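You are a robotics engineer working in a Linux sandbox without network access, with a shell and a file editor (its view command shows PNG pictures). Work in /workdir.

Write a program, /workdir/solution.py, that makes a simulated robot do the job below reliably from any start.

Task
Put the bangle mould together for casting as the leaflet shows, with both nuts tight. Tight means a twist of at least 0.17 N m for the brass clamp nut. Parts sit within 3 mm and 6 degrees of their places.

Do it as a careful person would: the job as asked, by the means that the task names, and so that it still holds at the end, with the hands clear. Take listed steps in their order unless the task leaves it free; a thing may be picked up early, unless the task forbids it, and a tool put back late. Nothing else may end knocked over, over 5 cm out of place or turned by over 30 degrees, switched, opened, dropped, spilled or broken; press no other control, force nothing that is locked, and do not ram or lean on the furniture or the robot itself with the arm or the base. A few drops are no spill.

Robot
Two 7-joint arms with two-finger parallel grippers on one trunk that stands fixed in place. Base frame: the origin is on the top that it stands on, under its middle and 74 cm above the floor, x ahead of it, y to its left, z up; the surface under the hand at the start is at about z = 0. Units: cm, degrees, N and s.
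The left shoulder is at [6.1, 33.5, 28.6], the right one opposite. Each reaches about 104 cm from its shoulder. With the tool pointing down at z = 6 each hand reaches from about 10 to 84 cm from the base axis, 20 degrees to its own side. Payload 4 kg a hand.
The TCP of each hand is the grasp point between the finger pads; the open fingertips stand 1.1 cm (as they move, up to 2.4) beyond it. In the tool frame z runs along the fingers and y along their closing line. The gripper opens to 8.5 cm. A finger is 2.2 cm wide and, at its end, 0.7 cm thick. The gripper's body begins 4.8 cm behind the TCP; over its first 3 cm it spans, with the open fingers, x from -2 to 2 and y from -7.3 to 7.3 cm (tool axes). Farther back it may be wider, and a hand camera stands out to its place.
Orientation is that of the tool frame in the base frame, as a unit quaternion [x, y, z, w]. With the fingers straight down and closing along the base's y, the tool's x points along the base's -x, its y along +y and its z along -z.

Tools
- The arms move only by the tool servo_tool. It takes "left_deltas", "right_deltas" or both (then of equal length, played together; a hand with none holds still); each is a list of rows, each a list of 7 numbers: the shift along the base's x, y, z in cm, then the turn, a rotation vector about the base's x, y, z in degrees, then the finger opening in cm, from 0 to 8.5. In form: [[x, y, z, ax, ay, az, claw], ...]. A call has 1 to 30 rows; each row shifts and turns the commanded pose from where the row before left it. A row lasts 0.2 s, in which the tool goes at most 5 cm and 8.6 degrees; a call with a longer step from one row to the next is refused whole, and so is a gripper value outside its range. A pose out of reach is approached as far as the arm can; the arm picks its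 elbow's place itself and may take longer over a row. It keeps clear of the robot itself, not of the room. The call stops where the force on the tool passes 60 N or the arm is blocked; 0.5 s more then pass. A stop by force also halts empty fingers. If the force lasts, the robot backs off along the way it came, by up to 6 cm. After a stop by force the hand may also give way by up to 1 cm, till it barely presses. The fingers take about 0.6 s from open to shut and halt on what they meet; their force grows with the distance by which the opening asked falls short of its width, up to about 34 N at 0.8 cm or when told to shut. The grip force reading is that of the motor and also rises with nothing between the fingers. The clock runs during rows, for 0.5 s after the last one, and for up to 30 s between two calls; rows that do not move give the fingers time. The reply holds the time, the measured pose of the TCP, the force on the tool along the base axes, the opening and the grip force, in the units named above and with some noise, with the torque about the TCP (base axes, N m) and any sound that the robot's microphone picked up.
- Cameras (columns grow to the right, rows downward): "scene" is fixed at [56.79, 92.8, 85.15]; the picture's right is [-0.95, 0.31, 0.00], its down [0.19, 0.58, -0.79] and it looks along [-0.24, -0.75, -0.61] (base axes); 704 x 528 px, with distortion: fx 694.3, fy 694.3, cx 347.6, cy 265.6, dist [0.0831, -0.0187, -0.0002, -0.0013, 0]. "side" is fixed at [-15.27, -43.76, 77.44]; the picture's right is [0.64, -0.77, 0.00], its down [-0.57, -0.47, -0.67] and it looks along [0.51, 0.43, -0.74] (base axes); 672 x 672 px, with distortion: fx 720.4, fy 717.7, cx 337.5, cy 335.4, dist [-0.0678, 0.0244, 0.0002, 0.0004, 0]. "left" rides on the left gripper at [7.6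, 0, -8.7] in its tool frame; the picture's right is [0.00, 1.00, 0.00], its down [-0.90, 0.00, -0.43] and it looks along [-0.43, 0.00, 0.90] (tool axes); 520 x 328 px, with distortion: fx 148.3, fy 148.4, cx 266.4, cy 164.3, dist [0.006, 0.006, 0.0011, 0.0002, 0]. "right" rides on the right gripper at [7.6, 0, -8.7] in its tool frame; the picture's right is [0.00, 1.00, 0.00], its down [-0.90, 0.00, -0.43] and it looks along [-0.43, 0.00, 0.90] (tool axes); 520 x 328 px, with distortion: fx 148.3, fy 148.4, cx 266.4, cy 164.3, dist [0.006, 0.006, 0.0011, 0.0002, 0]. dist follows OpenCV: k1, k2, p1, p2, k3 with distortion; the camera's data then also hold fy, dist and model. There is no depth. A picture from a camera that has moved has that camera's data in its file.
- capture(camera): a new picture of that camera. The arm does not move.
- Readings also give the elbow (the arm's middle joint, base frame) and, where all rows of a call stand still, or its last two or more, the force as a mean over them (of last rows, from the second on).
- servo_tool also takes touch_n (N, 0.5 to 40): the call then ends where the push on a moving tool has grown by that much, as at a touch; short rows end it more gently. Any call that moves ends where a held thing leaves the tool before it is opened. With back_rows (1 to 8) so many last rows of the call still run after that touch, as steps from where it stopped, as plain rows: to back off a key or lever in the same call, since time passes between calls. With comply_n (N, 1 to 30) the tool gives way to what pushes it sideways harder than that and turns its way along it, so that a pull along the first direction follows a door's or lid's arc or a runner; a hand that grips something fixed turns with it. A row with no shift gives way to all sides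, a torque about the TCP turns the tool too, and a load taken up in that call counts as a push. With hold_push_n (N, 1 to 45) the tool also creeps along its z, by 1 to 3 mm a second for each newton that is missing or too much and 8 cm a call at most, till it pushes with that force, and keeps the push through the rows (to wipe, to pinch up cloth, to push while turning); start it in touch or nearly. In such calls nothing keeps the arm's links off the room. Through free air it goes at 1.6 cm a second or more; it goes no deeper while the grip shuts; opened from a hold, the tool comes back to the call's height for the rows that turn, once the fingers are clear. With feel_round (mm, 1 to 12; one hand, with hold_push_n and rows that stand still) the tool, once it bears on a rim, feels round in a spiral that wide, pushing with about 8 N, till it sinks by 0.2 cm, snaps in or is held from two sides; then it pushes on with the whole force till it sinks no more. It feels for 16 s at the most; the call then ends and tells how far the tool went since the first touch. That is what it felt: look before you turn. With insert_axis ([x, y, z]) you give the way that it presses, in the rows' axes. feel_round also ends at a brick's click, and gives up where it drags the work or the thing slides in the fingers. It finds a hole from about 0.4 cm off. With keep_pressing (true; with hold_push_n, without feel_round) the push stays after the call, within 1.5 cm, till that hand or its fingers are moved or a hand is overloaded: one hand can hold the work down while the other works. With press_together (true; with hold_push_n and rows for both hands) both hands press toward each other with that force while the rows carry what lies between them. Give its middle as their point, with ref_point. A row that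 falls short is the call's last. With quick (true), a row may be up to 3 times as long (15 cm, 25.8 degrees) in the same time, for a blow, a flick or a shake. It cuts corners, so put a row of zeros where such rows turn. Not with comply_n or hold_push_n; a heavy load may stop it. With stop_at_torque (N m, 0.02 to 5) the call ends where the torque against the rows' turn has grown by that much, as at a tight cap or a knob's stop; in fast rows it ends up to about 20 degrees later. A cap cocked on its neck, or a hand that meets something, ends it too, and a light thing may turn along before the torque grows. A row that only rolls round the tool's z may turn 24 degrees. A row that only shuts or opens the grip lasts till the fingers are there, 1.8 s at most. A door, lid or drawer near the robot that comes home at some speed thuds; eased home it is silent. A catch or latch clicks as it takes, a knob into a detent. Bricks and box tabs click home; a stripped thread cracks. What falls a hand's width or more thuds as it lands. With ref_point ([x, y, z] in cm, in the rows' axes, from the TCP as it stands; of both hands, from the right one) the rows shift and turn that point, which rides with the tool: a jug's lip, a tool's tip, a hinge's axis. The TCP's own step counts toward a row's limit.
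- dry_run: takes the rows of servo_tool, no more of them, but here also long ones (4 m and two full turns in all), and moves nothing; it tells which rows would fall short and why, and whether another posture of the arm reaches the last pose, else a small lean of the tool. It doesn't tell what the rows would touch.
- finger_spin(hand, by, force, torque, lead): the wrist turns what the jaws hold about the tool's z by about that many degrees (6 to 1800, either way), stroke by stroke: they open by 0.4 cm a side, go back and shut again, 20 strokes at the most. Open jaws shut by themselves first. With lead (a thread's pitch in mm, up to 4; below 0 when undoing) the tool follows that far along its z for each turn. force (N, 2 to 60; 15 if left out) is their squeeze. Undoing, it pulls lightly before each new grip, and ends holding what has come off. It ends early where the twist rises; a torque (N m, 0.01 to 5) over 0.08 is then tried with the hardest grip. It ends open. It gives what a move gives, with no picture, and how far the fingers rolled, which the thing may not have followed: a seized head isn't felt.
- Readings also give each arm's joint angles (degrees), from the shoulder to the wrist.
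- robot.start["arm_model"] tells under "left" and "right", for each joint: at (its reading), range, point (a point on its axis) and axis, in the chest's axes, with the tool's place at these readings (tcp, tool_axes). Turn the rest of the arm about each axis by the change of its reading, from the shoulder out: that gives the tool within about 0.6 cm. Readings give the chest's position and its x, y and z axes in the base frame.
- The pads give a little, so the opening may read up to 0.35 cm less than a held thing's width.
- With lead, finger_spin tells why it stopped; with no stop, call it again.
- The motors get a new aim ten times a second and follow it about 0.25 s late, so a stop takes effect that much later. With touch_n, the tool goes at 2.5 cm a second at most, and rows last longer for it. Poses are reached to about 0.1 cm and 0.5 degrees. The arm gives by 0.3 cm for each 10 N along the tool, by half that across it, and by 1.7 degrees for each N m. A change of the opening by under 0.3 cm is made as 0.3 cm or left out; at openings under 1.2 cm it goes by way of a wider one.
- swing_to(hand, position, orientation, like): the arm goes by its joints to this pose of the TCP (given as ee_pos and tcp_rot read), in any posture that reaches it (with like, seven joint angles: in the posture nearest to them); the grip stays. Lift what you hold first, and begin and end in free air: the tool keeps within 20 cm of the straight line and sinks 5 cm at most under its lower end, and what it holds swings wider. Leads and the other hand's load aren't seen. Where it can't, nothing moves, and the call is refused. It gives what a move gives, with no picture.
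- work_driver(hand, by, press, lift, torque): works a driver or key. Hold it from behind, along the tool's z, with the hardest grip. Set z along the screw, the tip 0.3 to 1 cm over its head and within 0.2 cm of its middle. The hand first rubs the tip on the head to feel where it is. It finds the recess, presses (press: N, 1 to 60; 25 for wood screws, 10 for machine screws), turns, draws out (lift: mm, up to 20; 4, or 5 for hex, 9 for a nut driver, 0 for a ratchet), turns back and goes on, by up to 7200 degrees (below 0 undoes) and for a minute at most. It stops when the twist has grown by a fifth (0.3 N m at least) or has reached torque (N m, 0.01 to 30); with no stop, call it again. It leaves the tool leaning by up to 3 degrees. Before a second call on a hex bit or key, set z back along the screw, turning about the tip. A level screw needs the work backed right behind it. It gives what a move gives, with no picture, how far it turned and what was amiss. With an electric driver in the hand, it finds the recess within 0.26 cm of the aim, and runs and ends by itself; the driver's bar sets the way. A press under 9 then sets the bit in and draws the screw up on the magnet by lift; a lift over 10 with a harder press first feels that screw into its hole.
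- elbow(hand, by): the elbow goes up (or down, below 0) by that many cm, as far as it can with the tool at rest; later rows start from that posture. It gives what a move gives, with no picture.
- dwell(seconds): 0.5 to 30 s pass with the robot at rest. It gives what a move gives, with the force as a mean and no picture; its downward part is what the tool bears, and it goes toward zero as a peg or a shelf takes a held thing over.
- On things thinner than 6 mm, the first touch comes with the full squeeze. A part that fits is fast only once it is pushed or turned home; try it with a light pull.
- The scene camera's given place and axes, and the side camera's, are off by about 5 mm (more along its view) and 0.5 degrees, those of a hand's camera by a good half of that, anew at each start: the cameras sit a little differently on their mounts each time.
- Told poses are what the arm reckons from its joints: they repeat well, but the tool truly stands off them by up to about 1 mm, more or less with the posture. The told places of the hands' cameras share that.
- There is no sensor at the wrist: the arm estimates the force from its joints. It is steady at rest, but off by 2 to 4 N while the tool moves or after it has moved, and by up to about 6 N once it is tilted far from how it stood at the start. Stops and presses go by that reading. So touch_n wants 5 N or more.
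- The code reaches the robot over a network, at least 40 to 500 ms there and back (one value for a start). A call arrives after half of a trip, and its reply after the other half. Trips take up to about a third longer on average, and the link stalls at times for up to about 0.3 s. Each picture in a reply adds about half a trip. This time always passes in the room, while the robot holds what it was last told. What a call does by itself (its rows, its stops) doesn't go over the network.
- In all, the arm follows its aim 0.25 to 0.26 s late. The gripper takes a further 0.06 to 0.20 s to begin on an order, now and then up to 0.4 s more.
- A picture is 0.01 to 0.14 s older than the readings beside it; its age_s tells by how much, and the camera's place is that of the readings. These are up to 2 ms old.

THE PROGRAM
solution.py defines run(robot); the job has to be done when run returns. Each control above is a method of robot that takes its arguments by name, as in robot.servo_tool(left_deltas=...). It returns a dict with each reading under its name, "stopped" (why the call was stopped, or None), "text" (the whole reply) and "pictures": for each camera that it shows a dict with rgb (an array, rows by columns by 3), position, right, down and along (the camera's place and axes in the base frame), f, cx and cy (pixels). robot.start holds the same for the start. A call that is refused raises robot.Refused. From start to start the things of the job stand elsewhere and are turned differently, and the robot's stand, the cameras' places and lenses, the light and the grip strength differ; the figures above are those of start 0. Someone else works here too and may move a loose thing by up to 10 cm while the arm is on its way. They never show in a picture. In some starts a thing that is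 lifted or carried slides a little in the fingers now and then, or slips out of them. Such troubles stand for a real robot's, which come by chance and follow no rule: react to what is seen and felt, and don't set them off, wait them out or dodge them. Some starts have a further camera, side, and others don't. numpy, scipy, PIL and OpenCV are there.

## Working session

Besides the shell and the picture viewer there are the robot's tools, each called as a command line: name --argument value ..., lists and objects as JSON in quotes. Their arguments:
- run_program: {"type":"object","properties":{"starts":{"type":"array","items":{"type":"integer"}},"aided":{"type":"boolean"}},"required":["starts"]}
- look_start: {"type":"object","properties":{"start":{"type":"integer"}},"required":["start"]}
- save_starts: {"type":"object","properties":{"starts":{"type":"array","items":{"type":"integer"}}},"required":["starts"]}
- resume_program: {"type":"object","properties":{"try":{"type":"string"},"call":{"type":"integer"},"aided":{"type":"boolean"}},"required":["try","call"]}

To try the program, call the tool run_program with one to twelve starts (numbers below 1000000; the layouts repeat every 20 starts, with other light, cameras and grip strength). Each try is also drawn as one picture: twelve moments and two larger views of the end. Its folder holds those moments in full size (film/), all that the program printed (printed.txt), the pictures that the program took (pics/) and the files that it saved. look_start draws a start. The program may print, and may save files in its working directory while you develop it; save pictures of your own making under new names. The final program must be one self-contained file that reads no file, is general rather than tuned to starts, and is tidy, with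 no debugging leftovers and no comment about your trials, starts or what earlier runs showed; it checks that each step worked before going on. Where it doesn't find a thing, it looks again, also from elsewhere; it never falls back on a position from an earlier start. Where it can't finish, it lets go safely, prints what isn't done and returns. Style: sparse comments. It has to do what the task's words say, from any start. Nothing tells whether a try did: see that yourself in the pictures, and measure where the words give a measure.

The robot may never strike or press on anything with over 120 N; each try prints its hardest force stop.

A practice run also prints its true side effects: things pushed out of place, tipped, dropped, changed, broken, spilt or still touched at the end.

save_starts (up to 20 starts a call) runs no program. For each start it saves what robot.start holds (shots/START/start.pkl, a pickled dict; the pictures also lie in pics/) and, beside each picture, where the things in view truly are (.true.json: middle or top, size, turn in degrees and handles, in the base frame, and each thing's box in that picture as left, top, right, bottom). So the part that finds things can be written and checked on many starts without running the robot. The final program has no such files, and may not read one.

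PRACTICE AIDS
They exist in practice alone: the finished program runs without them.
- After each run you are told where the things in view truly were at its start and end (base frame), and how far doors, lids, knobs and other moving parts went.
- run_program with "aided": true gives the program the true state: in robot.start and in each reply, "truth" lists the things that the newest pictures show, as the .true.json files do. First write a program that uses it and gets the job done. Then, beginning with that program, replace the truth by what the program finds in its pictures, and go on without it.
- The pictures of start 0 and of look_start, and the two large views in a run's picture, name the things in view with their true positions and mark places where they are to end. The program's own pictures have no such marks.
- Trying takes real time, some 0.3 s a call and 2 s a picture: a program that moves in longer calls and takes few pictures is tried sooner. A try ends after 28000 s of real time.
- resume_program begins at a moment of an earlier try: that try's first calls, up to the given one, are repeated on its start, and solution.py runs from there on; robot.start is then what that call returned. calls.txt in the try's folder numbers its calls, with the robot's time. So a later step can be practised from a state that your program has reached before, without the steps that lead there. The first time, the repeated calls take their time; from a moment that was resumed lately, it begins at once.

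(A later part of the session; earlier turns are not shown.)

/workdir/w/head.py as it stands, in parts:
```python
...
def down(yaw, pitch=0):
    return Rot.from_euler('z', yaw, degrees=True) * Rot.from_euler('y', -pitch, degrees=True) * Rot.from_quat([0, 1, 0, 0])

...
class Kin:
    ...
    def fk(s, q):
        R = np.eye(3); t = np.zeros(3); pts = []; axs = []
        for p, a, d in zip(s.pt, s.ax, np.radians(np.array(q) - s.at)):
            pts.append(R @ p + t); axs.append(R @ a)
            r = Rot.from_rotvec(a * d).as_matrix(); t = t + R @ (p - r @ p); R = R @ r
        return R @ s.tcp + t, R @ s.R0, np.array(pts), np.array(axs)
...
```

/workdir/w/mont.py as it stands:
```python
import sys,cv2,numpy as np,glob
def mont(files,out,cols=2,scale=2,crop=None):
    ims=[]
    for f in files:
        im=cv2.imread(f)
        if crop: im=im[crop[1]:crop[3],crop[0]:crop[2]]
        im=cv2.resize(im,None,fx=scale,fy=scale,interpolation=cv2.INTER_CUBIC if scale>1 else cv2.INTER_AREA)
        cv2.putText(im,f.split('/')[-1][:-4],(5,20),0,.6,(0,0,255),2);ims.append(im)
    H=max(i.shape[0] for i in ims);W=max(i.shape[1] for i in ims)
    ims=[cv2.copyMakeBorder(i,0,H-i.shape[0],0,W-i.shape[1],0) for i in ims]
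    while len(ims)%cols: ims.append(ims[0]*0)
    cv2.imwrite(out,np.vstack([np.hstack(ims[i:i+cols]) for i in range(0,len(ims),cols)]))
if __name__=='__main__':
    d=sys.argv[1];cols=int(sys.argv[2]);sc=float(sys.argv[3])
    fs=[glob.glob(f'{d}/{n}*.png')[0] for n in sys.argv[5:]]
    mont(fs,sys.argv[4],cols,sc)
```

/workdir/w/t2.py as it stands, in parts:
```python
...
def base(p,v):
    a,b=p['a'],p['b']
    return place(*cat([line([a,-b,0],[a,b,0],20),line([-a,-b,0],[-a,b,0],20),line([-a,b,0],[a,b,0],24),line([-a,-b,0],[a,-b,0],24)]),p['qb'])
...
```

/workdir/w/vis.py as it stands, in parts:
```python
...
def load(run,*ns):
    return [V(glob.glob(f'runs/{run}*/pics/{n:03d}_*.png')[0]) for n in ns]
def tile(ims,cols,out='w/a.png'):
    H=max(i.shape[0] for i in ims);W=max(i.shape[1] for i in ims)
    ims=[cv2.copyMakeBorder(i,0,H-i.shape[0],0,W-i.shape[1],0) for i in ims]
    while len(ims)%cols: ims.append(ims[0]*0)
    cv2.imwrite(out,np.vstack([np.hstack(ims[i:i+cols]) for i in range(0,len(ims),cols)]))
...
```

View /workdir/w/a.png

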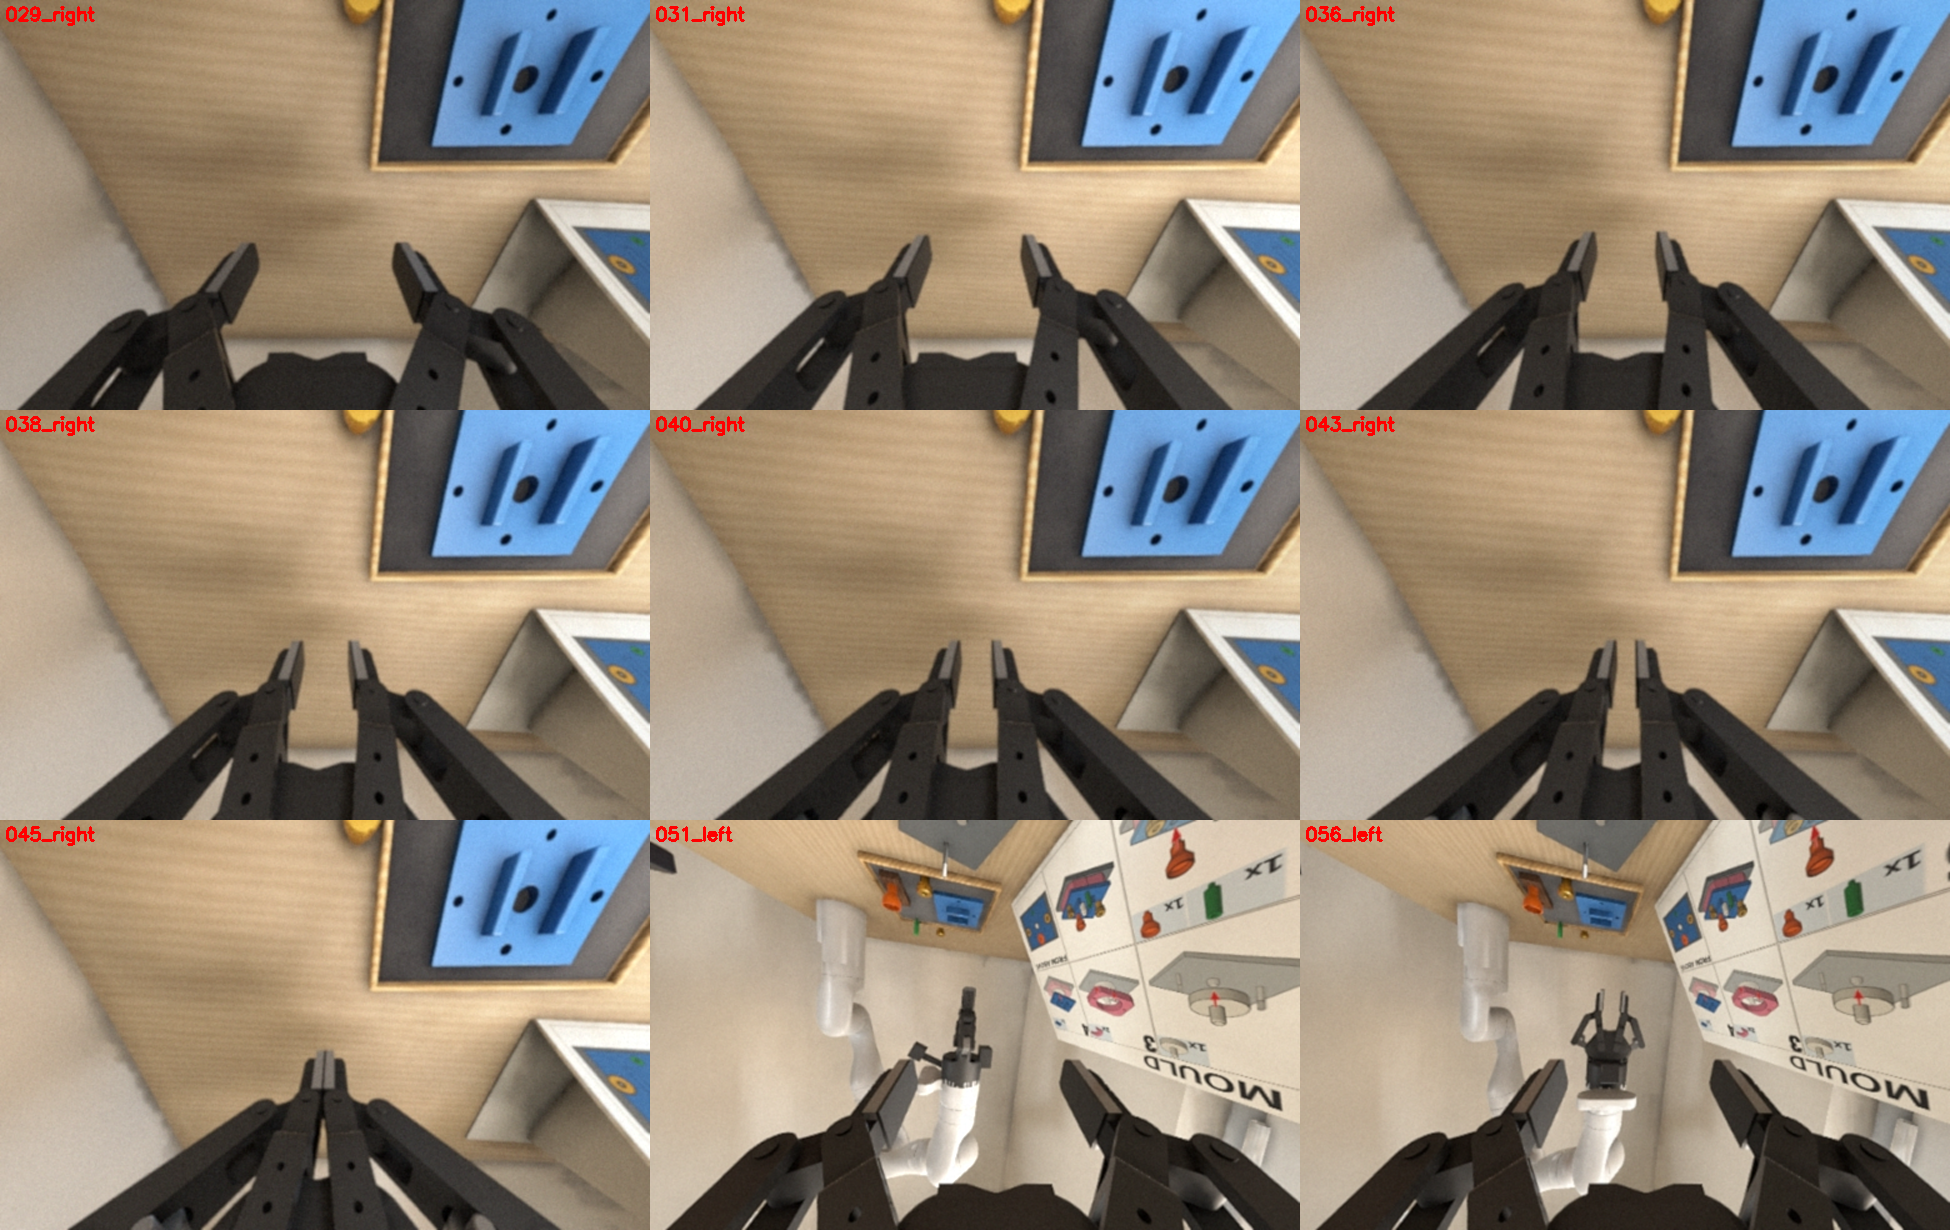

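View /workdir/w/b.png

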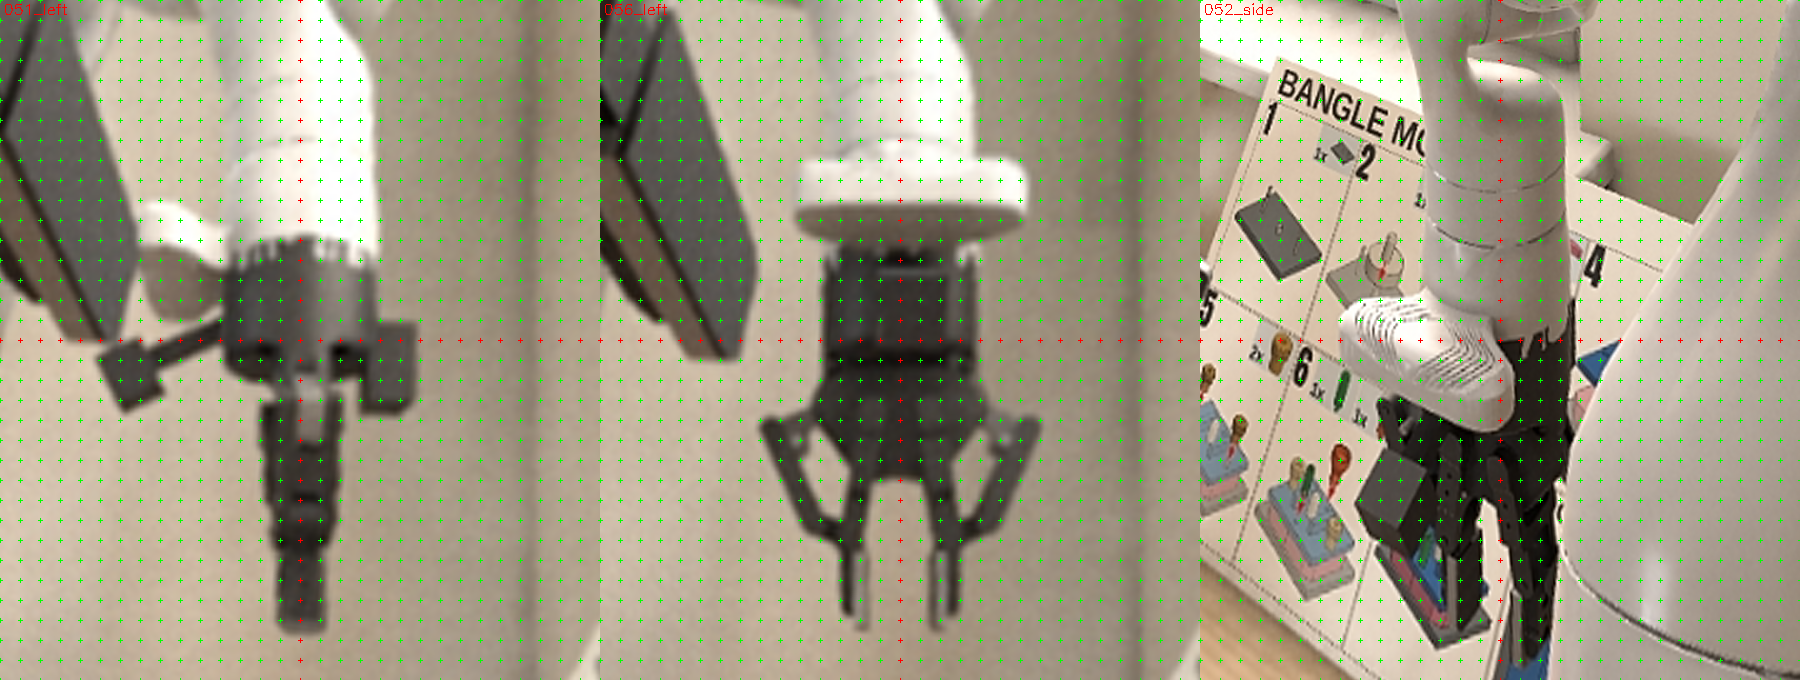

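```bash
cd /workdir; cat > w/t4.py <<'E'
import sys,re,pickle;sys.path.insert(0,'w')
from head import *
st=pickle.load(open('shots/0/start.pkl','rb'))
np.set_printoptions(suppress=True,precision=1,linewidth=150)
def sim(k,q,p,R,W=np.ones(7)):
    q=np.array(q,float);t0,R0,_,_=k.fk(q);rv=(R*Rot.from_matrix(R0).inv()).as_rotvec()
    for f in np.linspace(0,1,60)[1:].tolist()+[1,1]:
        t,Rc,pts,axs=k.fk(q)
        e=np.r_[t0+f*(np.array(p)-t0)-t,30*Rot.from_matrix(Rot.from_rotvec(rv*f).as_matrix()@R0@Rc.T).as_rotvec()]
        J=np.r_[np.cross(axs,t-pts).T,30*axs.T]
        q+=np.degrees(W*(J.T@np.linalg.solve((J*W)@J.T+.1*np.eye(6),e)))
    return q
def test(h,seq):
    k=Kin(st,h)
    for (a,b) in zip(seq,seq[1:]):
        print(np.array(b[2]),sim(k,a[2],b[0],down(*b[1]))-b[2])
test('right',[([49,-23.7,27.3],(0,),[-12.5, 23.6, -36.1, 88.1, 14.4, 72.9, 154.4]),([40,-20,25],(0,),[-10.9, 14.9, -39.3, 104.2, 10.5, 64.4, 148.0]),([32,-25,20],(0,),[-19.7, 5.7, -39.1, 124.3, 4.7, 51.2, 157.6]),([32,-30,8],(0,),[-15.1, 22.7, -26.8, 137.4, 25.1, 24.1, 146.9]),([32,-10,20],(0,),[11.0, 16.6, -37.7, 112.6, 12.6, 54.7, 125.1]),([32,-10,20],(-90,),[24.6, 14.1, -20.0, 113.0, 5.7, 53.9, 42.7])])
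test('right',[(0,0,[-25.6, 31.4, -60.9, 87.6, 27.9, 77.4, 142.0]),([30,-25,25],(0,),[-77.7, 10.5, -103.5, 119.9, 11.6, 63.0, 148.6]),([34,-20,16],(0,),[-22.8, 24.2, -61.9, 122.5, 28.6, 49.3, 123.6]),([38,-20,6],(0,),[-9.5, 38.3, -44.3, 123.6, 46.7, 36.5, 111.5])])
test('left',[(0,0,[8.8, 7.6, -35.8, 111.3, 5.1, 62.5, 133.2]),([46,18,22],(0,35),[24.3, 7.7, -10.4, 129.0, 57.6, 23.9, 96.3]),([46,6,22],(0,35),[37.5, 17.7, -16.0, 115.8, 57.2, 38.3, 84.6]),([46,-6,22],(0,35),[47.5, 29.1, -18.4, 98.0, 55.2, 50.6, 82.3]),([46,-6,14],(0,35),[52.0, 36.0, -12.1, 103.5, 64.6, 41.9, 68.8]),([35,6,22],(0,),[10.7, 23.2, -44.2, 101.9, 18.1, 62.2, 118.9]),([36,2,12],(0,),[20.7, 35.8, -37.6, 104.0, 27.7, 49.9, 108.5]),([34.7,2.3,8],(-21,),[20.0, 40.2, -40.2, 108.2, 36.1, 45.1, 121.0]),([34.7,2.3,8],(69,),[36.0, 34.3, -15.6, 108.9, 14.1, 38.9, 51.2])])
E
python3 w/t4.py
```

```text
[-10.9  14.9 -39.3 104.2  10.5  64.4 148. ] [ 0.2  0.1  0.2 -0.2 -0.1  0.2  0.1]
[-19.7   5.7 -39.1 124.3   4.7  51.2 157.6] [ 0.2  0.2  0.2 -0.3  0.   0.3  0.2]
[-15.1  22.7 -26.8 137.4  25.1  24.1 146.9] [ 0.5 -0.   0.5 -0.1 -0.5  0.1  0.5]
[ 11.   16.6 -37.7 112.6  12.6  54.7 125.1] [-0.7  0.4 -0.9 -0.1  0.3  0.1 -0.3]
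[ 24.6  14.1 -20.  113.    5.7  53.9  42.7] [ 0.6  0.   0.5 -0.1  0.1 -0.  -0.3]
[ -77.7   10.5 -103.5  119.9   11.6   63.   148.6] [-5.2 -3.  -1.8 -0.2 -3.5 -0.5  5.1]
[-22.8  24.2 -61.9 122.5  28.6  49.3 123.6] [ 0.5 -0.5  1.2 -0.2 -0.9 -0.3  1.2]
[ -9.5  38.3 -44.3 123.6  46.7  36.5 111.5] [-0.1  0.1 -0.1 -0.3 -0.2  0.3  0.4]
[ 24.3   7.7 -10.4 129.   57.6  23.9  96.3] [-10.    0.8 -11.3  -0.1   3.7   1.7  -3.9]
[ 37.5  17.7 -16.  115.8  57.2  38.3  84.6] [ 0.7 -0.1  0.8  0.2  0.2 -0.2 -0.5]
[ 47.5  29.1 -18.4  98.   55.2  50.6  82.3] [ 0.3 -0.   0.4 -0.1 -0.4  0.   0.1]
[ 52.   36.  -12.1 103.5  64.6  41.9  68.8] [-1.   0.1 -1.4 -0.3  0.3  0.8 -0.1]
[ 10.7  23.2 -44.2 101.9  18.1  62.2 118.9] [ 4.  -1.5  6.3  0.1 -3.1 -0.8  3.2]
[ 20.7  35.8 -37.6 104.   27.7  49.9 108.5] [ 0.1 -0.3  0.3  0.1 -0.3 -0.2  0.3]
[ 20.   40.2 -40.2 108.2  36.1  45.1 121. ] [ 0.1 -0.1  0.2  0.3 -0.1 -0.4 -0.1]
[ 36.   34.3 -15.6 108.9  14.1  38.9  51.2] [-0.3 -0.  -0.2  0.2  0.1 -0.4 -0.3]
```

```bash
cd /workdir; cat > w/t5.py <<'E'
import sys,re,pickle;sys.path.insert(0,'w')
from head import *
np.set_printoptions(suppress=True,precision=3,linewidth=150)
for s in range(0,20,2):
    st=pickle.load(open(f'shots/{s}/start.pkl','rb'))
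    for h in('left','right'):
        R=Rot.from_quat(st[h+'_tcp_rot']).as_matrix();c=st['pictures'][h]
        print(s,h,R.T@(c['position']-st[h+'_ee_pos']),R.T@c['along'],R.T@c['right'],c['cx'],c['cy'],c['dist'],end=' ')
        print()
import json,glob
L=[l for l in open('runs/003_start0/printed.txt') if ' goal ' in l]
P=[np.array(json.loads(re.search(r' at (\[.*?\])',l).group(1))) for l in L]
for f in sorted(glob.glob('runs/003_start0/pics/*t.json'))[2:]:
    d=json.load(open(f));Rc=np.array([d['right'],d['down'],d['along']]).T
    a=np.radians(25.5);M=np.array([[0,1,0],[-np.cos(a),0,-np.sin(a)],[-np.sin(a),0,np.cos(a)]]).T
    R=Rc@M.T;o=[R.T@(d['position']-p) for p in P];print(f[-14:],min(o,key=lambda v:np.linalg.norm(v-[7.6,0,-8.7])))
E
python3 w/t5.py
```

```text
0 left [ 7.73   0.015 -8.76 ] [-0.431  0.001  0.903] [-0.001  1.    -0.001] 266.4 164.3 [0.006 0.006 0.001 0.    0.   ] 
0 right [ 7.583 -0.05  -8.535] [-0.43   0.001  0.903] [-0.002  1.    -0.001] 266.4 164.3 [0.006 0.006 0.001 0.    0.   ] 
2 left [ 7.753 -0.017 -8.756] [-0.43  -0.001  0.903] [-0.001  1.     0.001] 266.4 164.3 [0.006 0.006 0.001 0.    0.   ] 
2 right [ 7.54 -0.04 -8.52] [-0.43   0.     0.903] [-0.  1.  0.] 266.4 164.3 [0.006 0.006 0.001 0.    0.   ] 
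4 left [ 7.557  0.087 -8.735] [-0.431 -0.002  0.903] [-0.001  1.     0.001] 266.4 164.3 [0.006 0.006 0.001 0.    0.   ] 
4 right [ 7.68 -0.06 -8.57] [-0.429 -0.     0.903] [-0.  1.  0.] 266.4 164.3 [0.006 0.006 0.001 0.    0.   ] 
6 left [ 7.69 -0.05 -8.74] [-0.432  0.     0.902] [ 0.  1. -0.] 266.4 164.3 [0.006 0.006 0.001 0.    0.   ] 
6 right [ 7.533 -0.003 -8.555] [-0.431 -0.001  0.902] [-0.001  1.     0.001] 266.4 164.3 [0.006 0.006 0.001 0.    0.   ] 
8 left [ 7.518  0.065 -8.735] [-0.432 -0.001  0.902] [0.    1.    0.001] 266.4 164.3 [0.006 0.006 0.001 0.    0.   ] 
8 right [ 7.713  0.013 -8.525] [-0.431 -0.     0.902] [-0.001  1.    -0.   ] 266.4 164.3 [0.006 0.006 0.001 0.    0.   ] 
10 left [ 7.74  0.09 -8.76] [-0.431 -0.001  0.902] [-0.     1.     0.001] 266.4 164.3 [0.006 0.006 0.001 0.    0.   ] 
10 right [ 7.623 -0.09  -8.575] [-0.43  -0.001  0.903] [-0.001  1.     0.001] 266.4 164.3 [0.006 0.006 0.001 0.    0.   ] 
12 left [ 7.71  -0.068 -8.72 ] [-0.431 -0.     0.903] [0. 1. 0.] 266.4 164.3 [0.006 0.006 0.001 0.    0.   ] 
12 right [ 7.547  0.03  -8.555] [-0.431 -0.     0.902] [-0.001  1.    -0.   ] 266.4 164.3 [0.006 0.006 0.001 0.    0.   ] 
14 left [ 7.71  0.   -8.71] [-0.43   0.001  0.903] [ 0.001  1.    -0.001] 266.4 164.3 [0.006 0.006 0.001 0.    0.   ] 
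14 right [ 7.573 -0.047 -8.575] [-0.429  0.002  0.903] [-0.     1.    -0.002] 266.4 164.3 [0.006 0.006 0.001 0.    0.   ] 
16 left [ 7.73  -0.035 -8.73 ] [-0.43  -0.001  0.903] [-0.001  1.     0.   ] 266.4 164.3 [0.006 0.006 0.001 0.    0.   ] 
16 right [ 7.57   0.005 -8.52 ] [-0.431 -0.     0.902] [-0.001  1.    -0.   ] 266.4 164.3 [0.006 0.006 0.001 0.    0.   ] 
18 left [ 7.67  -0.068 -8.74 ] [-0.43  -0.001  0.903] [-0.001  1.     0.001] 266.4 164.3 [0.006 0.006 0.001 0.    0.   ] 
18 right [ 7.55  0.05 -8.55] [-0.43  -0.001  0.903] [-0.002  1.    -0.   ] 266.4 164.3 [0.006 0.006 0.001 0.    0.   ] 
/006_left.json [ 7.687  0.009 -8.798]
/008_left.json [ 7.688  0.028 -8.795]
/010_left.json [ 7.685 -0.028 -8.807]
/012_left.json [ 7.672  0.019 -8.772]
/016_left.json [ 7.734  0.037 -8.748]
/018_left.json [ 7.712 -0.002 -8.766]
/021_left.json [ 7.624  0.119 -8.747]
/024_left.json [ 7.645 -0.124 -8.739]
/026_left.json [ 7.728  0.037 -8.751]
/029_left.json [ 7.735  0.035 -8.732]
/031_left.json [ 7.723  0.05  -8.764]
/033_left.json [ 7.742  0.023 -8.745]
/035_left.json [ 7.721  0.013 -8.745]
/038_left.json [ 7.714  0.032 -8.741]
/040_left.json [ 7.691 -0.029 -8.655]
/043_left.json [ 7.745  0.009 -8.717]
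045_right.json [ 7.551 -0.032 -8.589]
047_right.json [ 7.545 -0.05  -8.544]
050_right.json [ 7.684 -0.084 -8.553]
052_right.json [ 7.577 -0.022 -8.539]
054_right.json [ 7.528 -0.057 -8.529]
057_right.json [ 7.55  -0.026 -8.558]
059_right.json [ 7.562 -0.033 -8.557]
061_right.json [ 7.581 -0.059 -8.546]
064_right.json [ 7.596 -0.046 -8.566]
066_right.json [ 7.584 -0.028 -8.569]
```

```bash
cd /workdir; mkdir -p src; cat > src/a_motion.py <<'E'
import cv2
import numpy as np
from scipy.ndimage import gaussian_filter1d
from scipy.spatial.transform import Rotation as Rot

UP = np.array([0.0, 0.0, 1.0])


class Trouble(Exception):
    """A step did not work out."""


# ---------------------------------------------------------------- geometry

def wrap(angle):
    return (angle + 180.0) % 360.0 - 180.0


def unit(v):
    return v / np.maximum(np.linalg.norm(v, axis=-1, keepdims=True), 1e-9)


def heading(angle):
    return np.array([np.cos(np.radians(angle)), np.sin(np.radians(angle)), 0.0])


def bearing(v):
    return np.degrees(np.arctan2(v[1], v[0]))


def turn(vector):
    return Rot.from_rotvec(np.radians(vector)).as_matrix()


def frame(yaw, lean):
    """Tool axes: fingers down, camera looking along yaw, tips swung that way by lean."""
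    cy, sy, cl, sl = (f(np.radians(a)) for a in (yaw, lean) for f in (np.cos, np.sin))
    x = np.stack([-cy * cl, -sy * cl, -sl], -1)
    y = np.stack([-sy, cy, 0 * cy], -1)
    z = np.stack([cy * sl, sy * sl, -cl], -1)
    return np.stack([x, y, z], -1)


def tip_reach(opening):
    """How far the fingertips stand beyond the TCP."""
    return np.sqrt(5.72 ** 2 - (opening / 2 - 0.55) ** 2) - 3.26


def raised(pose, by):
    return np.asarray(pose, float) + [0, 0, by, 0, 0]


# ---------------------------------------------------------------- arms

class Arm:
    """One arm. A pose is (x, y, z, yaw, lean), with the yaw counted on past a full turn."""

    def __init__(self, robot, side):
        self.robot, self.side = robot, side
        self.sign = 1 if side == 'left' else -1
        model, chest = robot.start['arm_model'][side], np.array(robot.start['chest position'])
        self.zero = np.array(model['at'])
        self.points, self.axes = np.array(model['point']) + chest, unit(np.array(model['axis']))
        self.tcp = np.array(model['tcp']) + chest
        self.tool = Rot.from_matrix(np.array(model['tool_axes']).T).as_matrix()
        self.shoulder = self.points[0] * [1, 1, 0]
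        self.pose = np.zeros(5)
        self.read(robot.start)
        self.claw = 8.5

    def read(self, reply, yaw=None):
        def get(name):
            return np.array(reply[f'{self.side}_{name}'], float)
        self.p, self.R = get('ee_pos'), Rot.from_quat(get('tcp_rot')).as_matrix()
        self.joints, self.force, self.torque = get('joint angles'), get('contact_force'), get('wrist_torque')
        self.opening, self.squeeze = float(get('gripper_width')), float(get('grip_force'))
        near = self.pose[3] if yaw is None else yaw
        yaw = near + wrap(bearing(self.R[:, 1]) - 90 - near)
        lean = np.degrees(np.arctan2(self.R[:, 2] @ heading(yaw), -self.R[2, 2]))
        self.pose = np.r_[self.p, yaw, lean]
        return reply

    def chain(self, joints):
        """TCP, tool axes, joint points and joint axes for rows of joint angles."""
        R, t = np.tile(np.eye(3), (len(joints), 1, 1)), np.zeros((len(joints), 3))
        points, axes = [], []
        for point, axis, change in zip(self.points, self.axes, (joints - self.zero).T):
            points.append(R @ point + t)
            axes.append(R @ axis)
            R = R @ turn(change[:, None] * axis)
            t = points[-1] - R @ point
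        return R @ self.tcp + t, R @ self.tool, np.stack(points, 1), np.stack(axes, 1)

    def advance(self, joints, poses, free=1.0):
        """One least-motion step of the joints toward the poses, as the arm itself takes it."""
        p, R, points, axes = self.chain(joints)
        wanted = frame(poses[:, 3], poses[:, 4])
        error = np.c_[poses[:, :3] - p, 30 * Rot.from_matrix(wanted @ R.transpose(0, 2, 1)).as_rotvec()]
        J = np.concatenate([np.cross(axes, p[:, None] - points), 30 * axes], 2) * np.reshape(free, (-1, 1))
        step = np.degrees(J @ np.linalg.solve(J.transpose(0, 2, 1) @ J + np.eye(6), error[..., None]))[..., 0]
        return joints + step / np.maximum(1, abs(step).max(1, keepdims=True) / 25)

    def swing(self, pose):
        """Go by the joints to a pose with the fingers down and the elbow on top."""
        pose = np.array(pose, float)
        reach = bearing(pose[:3] - self.shoulder)
        roll = wrap(180 - self.sign * (pose[3] - reach))
        joints = np.array([[-self.sign * reach, 15, 0, 110, 0, 55, roll]], float)
        for _ in range(25):
            joints = self.advance(joints, pose[None], [1, 1, 0, 1, 1, 1, 1])
        self.read(self.robot.swing_to(hand=self.side, position=pose[:3].tolist(), like=joints[0].tolist(),
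                                      orientation=Rot.from_matrix(frame(pose[3], pose[4])).as_quat().tolist()),
                  pose[3])

    def play(self, rows, yaw=None, **options):
        """Run the rows; gives the reason if they were stopped."""
        for first in range(0, len(rows), 30):
            chunk = np.array(rows[first:first + 30], float)
            ahead = self.pose[3] + chunk[:, 5].sum()
            self.reply = self.read(self.robot.servo_tool(**{f'{self.side}_deltas': chunk.tolist()}, **options), ahead)
            if self.reply['stopped']:
                return self.reply['stopped']
        return None

    def rows(self, poses, step):
        rows, here, R = [], self.pose, self.R
        for goal in np.array(poses, float):
            span = goal - here
            count = int(max(np.linalg.norm(span[:3]) / step, np.linalg.norm(span[3:]) / 8)) + 1
            for i in range(1, count + 1):
                wanted = frame(*(here + span * i / count)[3:])
                rows.append([*span[:3] / count, *Rot.from_matrix(wanted @ R.T).as_rotvec(degrees=True), self.claw])
                R = wanted
            here = goal
        return rows

    def still(self, count):
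        return [[0, 0, 0, 0, 0, 0, self.claw]] * count

    def go(self, *poses, step=3.5, claw=None):
        """Move through free air."""
        self.claw = self.claw if claw is None else claw
        stopped = self.play(self.rows(poses, step) + self.still(1))
        if stopped:
            raise Trouble(f'the {self.side} arm was stopped: {stopped}')
        if np.linalg.norm(self.p - poses[-1][:3]) > 0.8:
            raise Trouble(f'the {self.side} arm fell short')

    def grip(self, opening, rows=1):
        self.claw, start = opening, self.opening
        self.play([[0, 0, 0, 0, 0, 0, w] for w in np.clip(np.linspace(start, opening, rows + 1)[1:], 0, 8.5)]
                  + self.still(2))
E
cat > w/dbg.py <<'E'


class Spy:
    def __init__(self, robot):
        self._r = robot; self.start = robot.start; self.Refused = robot.Refused; self.log = [('start', {}, self.slim(robot.start))]
    def slim(self, o):
        o = dict(o); o['pictures'] = {k: {a: b for a, b in v.items() if a != 'rgb'} for k, v in o.get('pictures', {}).items()}; return o
    def __getattr__(self, name):
        def call(**kw):
            o = getattr(self._r, name)(**kw)
            self.log.append((name, kw, self.slim(o)))
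            h = kw.get('hand') or ('left' if 'left_deltas' in kw else 'right')
            if 't' in o:
                extra = [l for l in o['text'].split('\n') if not l.startswith(('t:', 'left_', 'right_', 'chest', 'left joints', 'right joints'))]
                print(f"  #{len(self.log) - 1} {o['t']} {name} {h[0]}", {k: v for k, v in kw.items() if 'deltas' not in k and k not in ('hand', 'like', 'orientation')} or '', o[h + '_ee_pos'], 'F', o[h + '_contact_force'], 'T', o[h + '_wrist_torque'], 'w', o[h + '_gripper_width'], o[h + '_grip_force'], 'J', [round(j) for j in o[h + '_joint angles']], *extra)
            else:
                print(f"  #{len(self.log) - 1} {name} {kw if name == 'capture' else o['text']}")
            return o
        return call
    def save(self):
        import pickle
        pickle.dump(self.log, open('log.pkl', 'wb'))


_run = run
def run(robot):
    np.set_printoptions(suppress=True, precision=2, linewidth=160)
    spy = Spy(robot)
    try:
        _run(spy)
    finally:
        spy.save()
E
cat > w/x3.py <<'E'
def th(robot, name):
    return [np.array(t['centre']) for t in robot.start['truth'] if t['name'] == name]
def cam_pose(c, yaw, lean):
    return np.r_[np.array(c) - frame(yaw, lean) @ [7.6, 0, -8.7], yaw, lean]
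def run(robot):
    L, R = Arm(robot, 'left'), Arm(robot, 'right')
    L.go(raised(L.pose, 6)); L.swing([32, 50, 28, 70, 0])
    R.go(raised(R.pose, 6)); R.swing([36, -22, 25, -20, 0])
    b = th(robot, 'blue mould plate')[0]; base = th(robot, 'mould base plate')[0]
    def snap(): robot.capture(camera='right')
    for yaw in (-20, -110, -200, -290):
        R.go([b[0], b[1], 8, yaw, 0]); snap()
    R.go([b[0], b[1], 15, -110, 0]); snap()
    R.go([b[0], b[1], 8, -110, 0]); snap()
    R.go(np.r_[b[:2], 8, -110, -25]); snap()
    R.go(np.r_[b[:2], 9, -110, 25]); snap()
    for name in ('green vent tube', 'orange pouring cone', 'brass clamp nut'):
        c = max(th(robot, name), key=lambda c: c[0])
        if np.hypot(c[0] - 6, c[1] + 33) < 24: continue
        R.go(np.r_[R.p[:2], 14, -90, 0])
        R.go(np.r_[c[:2], 14, -90, 0])
        R.go(np.r_[c[:2], 8, -90, 0]); snap()
        for yaw, d, z in ((-90, 4, 9), (-90, 7, 8), (-60, 6, 8.5)):
            p = cam_pose([*(c - d * heading(yaw))[:2], z], yaw, 35)
            R.go(raised(p, 3), p); snap()
        R.go(raised(R.pose, 8))
    R.go(np.r_[R.p[:2], 16, -90, 0])
    for yaw in (-10, -100, -190, -280):
        R.go([base[0], base[1], 16 if yaw == -10 else 8, yaw, 0], [base[0], base[1], 8, yaw, 0]); snap()
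    for yaw, d, z in ((-20, 9, 8), (-20, 6, 9)):
        p = cam_pose([*(base - d * heading(yaw))[:2], z], yaw, 35)
        R.go(raised(p, 3), p); snap()
E
cat src/a_motion.py w/x3.py w/dbg.py > solution.py
```

```text
(no output)
```

run_program --starts '[3,14]' --aided true

```text
start 3: the program crashed; ended at 75 s after 51 calls; force stops 0; side effects: none; picture: runs/005_start3/film.png
truly, at the start (base frame, cm): mould base plate middle [36.5, -2.2, 2.5], turned 134.0 degrees; mould core middle [28.2, 19.7, 3.2], turned -85.0 degrees; pink half shell middle [38.6, 25.0, 1.5], turned 101.0 degrees; pink half shell middle [38.8, 15.4, 1.5], turned 95.0 degrees; blue mould plate middle [39.8, -25.0, 1.6], turned -90.0 degrees; orange pouring cone middle [31.7, -17.2, 2.6], turned 81.0 degrees; green vent tube middle [32.4, -22.0, 1.1], turned -89.0 degrees; brass clamp nut middle [32.6, -38.0, 1.3], turned -70.0 degrees; brass clamp nut middle [27.8, -31.1, 1.8], turned -89.0 degrees; leaflet middle [61.6, -3.9, 13.3], turned -86.0 degrees; black felt tray middle [35.8, -25.0, 0.9], turned -90.0 degrees; grey felt tray middle [34.4, 20.2, 0.6], turned -85.0 degrees
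truly, at the end (base frame, cm): mould base plate middle [36.5, -2.2, 2.5], turned 134.0 degrees; mould core middle [28.2, 19.7, 3.2], turned -85.0 degrees; pink half shell middle [38.6, 25.0, 1.5], turned 101.0 degrees; pink half shell middle [38.8, 15.4, 1.5], turned 95.0 degrees; blue mould plate middle [39.8, -25.0, 1.6], turned -90.0 degrees; orange pouring cone middle [31.7, -17.2, 2.6], turned 81.0 degrees; green vent tube middle [31.9, -27.1, 1.1], turned -90.0 degrees; brass clamp nut middle [32.6, -38.0, 1.3], turned -70.0 degrees; brass clamp nut middle [27.8, -31.1, 1.8], turned -89.0 degrees; black felt tray middle [35.8, -25.0, 0.9], turned -90.0 degrees; blue gift tray middle [44.5, 74.0, 1.4], turned -90.0 degrees; grey felt tray middle [34.4, 20.2, 0.6], turned -85.0 degrees
l r  [31.7, -17.14, 14.0] F [1.0, -1.7, 1.7] T [0.21, 0.17, -0.06] w 8.52 0.1 J [62, 16, 37, 128, -14, 40, 75]
  #34 52.3 servo_tool r  [31.72, -17.31, 7.97] F [1.9, 1.1, -0.4] T [-0.19, 0.34, -0.04] w 8.52 0.0 J [53, 25, 29, 132, -25, 29, 85]
  #35 capture {'camera': 'right'}
  #36 54.5 servo_tool r  [31.73, -24.41, 6.22] F [1.1, 1.6, 0.3] T [-0.18, 0.32, -0.16] w 8.52 0.0 J [78, 47, 46, 123, -6, 43, 60]
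  #37 capture {'camera': 'right'}
  #38 56.0 servo_tool r  [31.7, -21.36, 5.28] F [0.0, 2.0, 1.3] T [-0.13, 0.24, -0.14] w 8.52 0.0 J [79, 49, 45, 119, -8, 46, 58]
  #39 capture {'camera': 'right'}
  #40 58.0 servo_tool r  [34.32, -21.73, 5.75] F [1.0, 1.0, -0.1] T [-0.2, 0.22, -0.21] w 8.52 0.0 J [86, 46, 45, 130, 6, 26, 67]
  #41 capture {'camera': 'right'}
  #42 59.6 servo_tool r  [34.29, -21.73, 13.69] F [0.4, 1.2, -1.0] T [-0.2, 0.21, -0.17] w 8.52 0.0 J [92, 33, 54, 128, 12, 40, 69]
  #43 61.6 servo_tool r  [34.28, -21.73, 14.09] F [1.4, -0.6, -1.7] T [0.02, 0.27, 0.13] w 8.52 0.0 J [56, 17, 43, 127, -18, 42, 89]
  #44 63.4 servo_tool r  [32.58, -38.01, 13.93] F [-0.4, -1.2, 0.5] T [0.05, -0.05, -0.1] w 8.52 0.0 J [30, 14, 49, 133, -16, 39, 121]
  #45 64.6 servo_tool r  [32.67, -37.98, 8.02] F [-0.2, 0.3, 0.2] T [0.04, 0.01, -0.04] w 8.52 0.1 J [18, 23, 38, 137, -32, 27, 136]
  #46 capture {'camera': 'right'}
  #47 66.7 servo_tool r  [32.5, -45.24, 6.22] F [1.3, 0.1, 0.4] T [0.02, 0.32, -0.19] w 8.52 0.0 J [51, 48, 57, 141, -20, 11, 106]
  #48 capture {'camera': 'right'}
  #49 68.3 servo_tool r  [32.66, -42.22, 5.25] F [0.4, 0.1, -0.7] T [0.0, 0.2, -0.15] w 8.52 0.1 J [57, 51, 57, 139, -25, 15, 104]
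  #50 capture {'camera': 'right'}
  #51 74.5 servo_tool r  [34.4, -42.4, 7.54] F [1.6, 0.6, 0.9] T [-0.09, 0.39, -0.27] w 8.52 0.0 J [-5, 37, -31, 145, 87, 53, 4] right hand out of reach, approached as far as the arm can: row 3 (row 3: joint 4 at its end (1 is at the shoulder); short by 0.4 cm and 3.0 degrees)
Traceback (most recent call last):
  File "solution.py", line 214, in run
    _run(spy)
    ~~~~^^^^^
  File "solution.py", line 177, in run
    R.go(raised(p, 3), p); snap()
    ~~~~^^^^^^^^^^^^^^^^^
  File "solution.py", line 147, in go
    raise Trouble(f'the {self.side} arm fell short')
<run_path>.Trouble: the right arm fell short

start 14: the program ran to its end; ended at 93 s after 56 calls; force stops 0; side effects: none; picture: runs/005_start14/film.png
truly, at the start (base frame, cm): mould base plate middle [31.1, 2.7, 2.5], turned 126.0 degrees; mould core middle [27.6, 32.2, 3.2], turned 96.0 degrees; pink half shell middle [38.6, 31.7, 1.5], turned -86.0 degrees; pink half shell middle [32.9, 22.1, 1.5], turned -61.0 degrees; blue mould plate middle [39.8, -20.0, 1.6], turned -90.0 degrees; orange pouring cone middle [41.9, -32.4, 1.1], turned -126.0 degrees; green vent tube middle [36.9, -12.2, 2.5], turned -13.0 degrees; brass clamp nut middle [26.7, -28.9, 1.8], turned -142.0 degrees; brass clamp nut middle [28.5, -34.3, 1.3], turned -171.0 degrees; black felt tray middle [35.8, -20.0, 0.9], turned -90.0 degrees; leaflet middle [59.9, -4.8, 13.3], turned -92.0 degrees; grey felt tray middle [35.1, 26.2, 0.6], turned -86.0 degrees
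truly, at the end (base frame, cm): mould base plate middle [31.1, 2.7, 2.5], turned 126.0 degrees; mould core middle [27.6, 32.2, 3.2], turned 96.0 degrees; pink half shell middle [38.6, 31.7, 1.5], turned -86.0 degrees; pink half shell middle [32.9, 22.1, 1.5], turned -61.0 degrees; blue mould plate middle [39.8, -20.0, 1.6], turned -90.0 degrees; orange pouring cone middle [41.9, -32.4, 1.1], turned -126.0 degrees; green vent tube middle [36.9, -12.2, 2.5], turned -13.0 degrees; brass clamp nut middle [26.7, -28.9, 1.8], turned -142.0 degrees; brass clamp nut middle [28.5, -34.3, 1.3], turned -171.0 degrees; black felt tray middle [35.8, -20.0, 0.9], turned -90.0 degrees; leaflet middle [59.9, -4.8, 13.3], turned -92.0 degrees; grey felt tray middle [35.1, 26.2, 0.6], turned -86.0 degrees; blue gift tray middle [44.5, 79.0, 1.4], turned -90.0 degrees
 57]
  #30 capture {'camera': 'right'}
  #31 49.8 servo_tool r  [39.49, -16.64, 13.81] F [-1.9, 3.1, -0.1] T [-0.32, -0.57, -0.04] w 8.52 0.1 J [77, 34, 35, 114, 20, 48, 60]
  #32 51.9 servo_tool r  [39.54, -16.65, 14.04] F [-1.9, 0.7, 0.4] T [-0.11, -0.3, -0.13] w 8.52 0.0 J [45, 23, 26, 115, -13, 45, 78]
  #33 53.9 servo_tool r  [41.83, -32.44, 13.94] F [-1.6, 1.9, 1.0] T [-0.42, -0.54, -0.14] w 8.52 0.1 J [23, 21, 28, 118, -15, 44, 105]
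  #34 55.2 servo_tool r  [41.86, -32.44, 7.92] F [-1.5, 0.8, 1.6] T [-0.15, -0.29, -0.18] w 8.52 0.2 J [18, 29, 23, 122, -20, 33, 110]
  #35 capture {'camera': 'right'}
  #36 57.8 servo_tool r  [41.97, -39.62, 6.31] F [-1.0, 0.3, 0.0] T [-0.39, -0.4, 0.19] w 8.52 0.1 J [50, 48, 49, 122, 0, 29, 79]
  #37 capture {'camera': 'right'}
  #38 59.7 servo_tool r  [41.91, -36.63, 5.23] F [-1.5, 2.2, -1.4] T [-0.44, -0.63, 0.08] w 8.52 0.0 J [54, 51, 48, 120, -2, 32, 77]
  #39 capture {'camera': 'right'}
  #40 62.0 servo_tool r  [44.48, -36.85, 5.77] F [-1.7, 0.0, -0.2] T [0.02, -0.39, 0.03] w 8.52 0.0 J [55, 46, 48, 132, 13, 6, 88]
  #41 capture {'camera': 'right'}
  #42 63.9 servo_tool r  [44.5, -36.84, 13.72] F [-1.4, 1.4, 1.9] T [-0.06, -0.43, -0.11] w 8.52 0.0 J [62, 33, 57, 129, 16, 20, 94]
  #43 66.0 servo_tool r  [44.53, -36.84, 16.05] F [1.1, 0.9, -0.4] T [-0.27, -0.03, -0.24] w 8.52 0.0 J [20, 23, 35, 111, -17, 51, 114]
  #44 70.0 servo_tool r  [31.1, 2.74, 7.96] F [-1.6, -0.3, -0.8] T [0.06, -0.28, -0.26] w 8.52 0.1 J [61, 34, 8, 107, -7, 39, 122]
  #45 capture {'camera': 'right'}
  #46 73.9 servo_tool r  [31.08, 2.73, 7.95] F [-1.8, 0.0, 1.2] T [-0.09, -0.3, -0.05] w 8.52 0.0 J [77, 37, 33, 107, -28, 44, 51]
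  #47 capture {'camera': 'right'}
  #48 77.8 servo_tool r  [31.1, 2.78, 8.0] F [-1.3, 0.3, -0.1] T [-0.02, -0.32, -0.27] w 8.52 0.1 J [90, 45, 56, 108, -47, 53, -22]
  #49 capture {'camera': 'right'}
  #50 81.8 servo_tool r  [31.06, 2.62, 8.01] F [-1.1, 1.2, -0.2] T [-0.17, -0.32, -0.1] w 8.52 0.0 J [98, 56, 74, 108, -60, 68, -101]
  #51 capture {'camera': 'right'}
  #52 88.8 servo_tool r  [32.91, 2.06, 8.27] F [-1.4, 0.8, -0.5] T [-0.07, -0.39, -0.09] w 8.52 0.0 J [92, 47, 33, 98, 8, 52, 64]
  #53 90.6 servo_tool r  [33.05, 1.9, 5.35] F [-2.0, 3.1, 1.6] T [-0.41, -0.41, -0.28] w 8.52 0.0 J [100, 48, 35, 113, 21, 29, 68]
  #54 capture {'camera': 'right'}
  #55 92.5 servo_tool r  [36.0, 0.92, 6.29] F [0.0, 0.5, 0.5] T [-0.08, -0.23, -0.05] w 8.52 0.1 J [95, 46, 36, 113, 22, 28, 72]
  #56 capture {'camera': 'right'}
```

```bash
cd /workdir; ls runs/005_start3/pics/*.png runs/005_start14/pics/*.png | sed 's/.*start//;s/pics.//' | tr '\n' ' '; cat > w/t6.py <<'E'
import sys;sys.path.insert(0,'w')
from mont import mont
import glob
a=sorted(glob.glob('runs/005_start3/pics/*right.png'));b=sorted(glob.glob('runs/005_start14/pics/*right.png'))
mont([a[i] for i in (1,4,9,10,11,14,15,18,19)]+[b[i] for i in (10,11,12,13,14,15,16,21,22)],'w/a.png',6,1.25,(130,0,390,280))
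E
python3 w/t6.py
```

```text
14/000_left.png 14/000_right.png 14/000_scene.png 14/000_side.png 14/008_right.png 14/010_right.png 14/013_right.png 14/015_right.png 14/018_right.png 14/020_right.png 14/022_right.png 14/025_right.png 14/030_right.png 14/032_right.png 14/034_right.png 14/037_right.png 14/043_right.png 14/045_right.png 14/048_right.png 14/050_right.png 14/055_right.png 14/058_right.png 14/060_right.png 14/063_right.png 14/067_right.png 14/069_right.png 3/000_left.png 3/000_right.png 3/000_scene.png 3/000_side.png 3/008_right.png 3/011_right.png 3/013_right.png 3/016_right.png 3/019_right.png 3/021_right.png 3/023_right.png 3/026_right.png 3/030_right.png 3/033_right.png 3/035_right.png 3/037_right.png 3/043_right.png 3/046_right.png 3/048_right.png 3/050_right.png 3/056_right.png 3/059_right.png 3/061_right.png 
```

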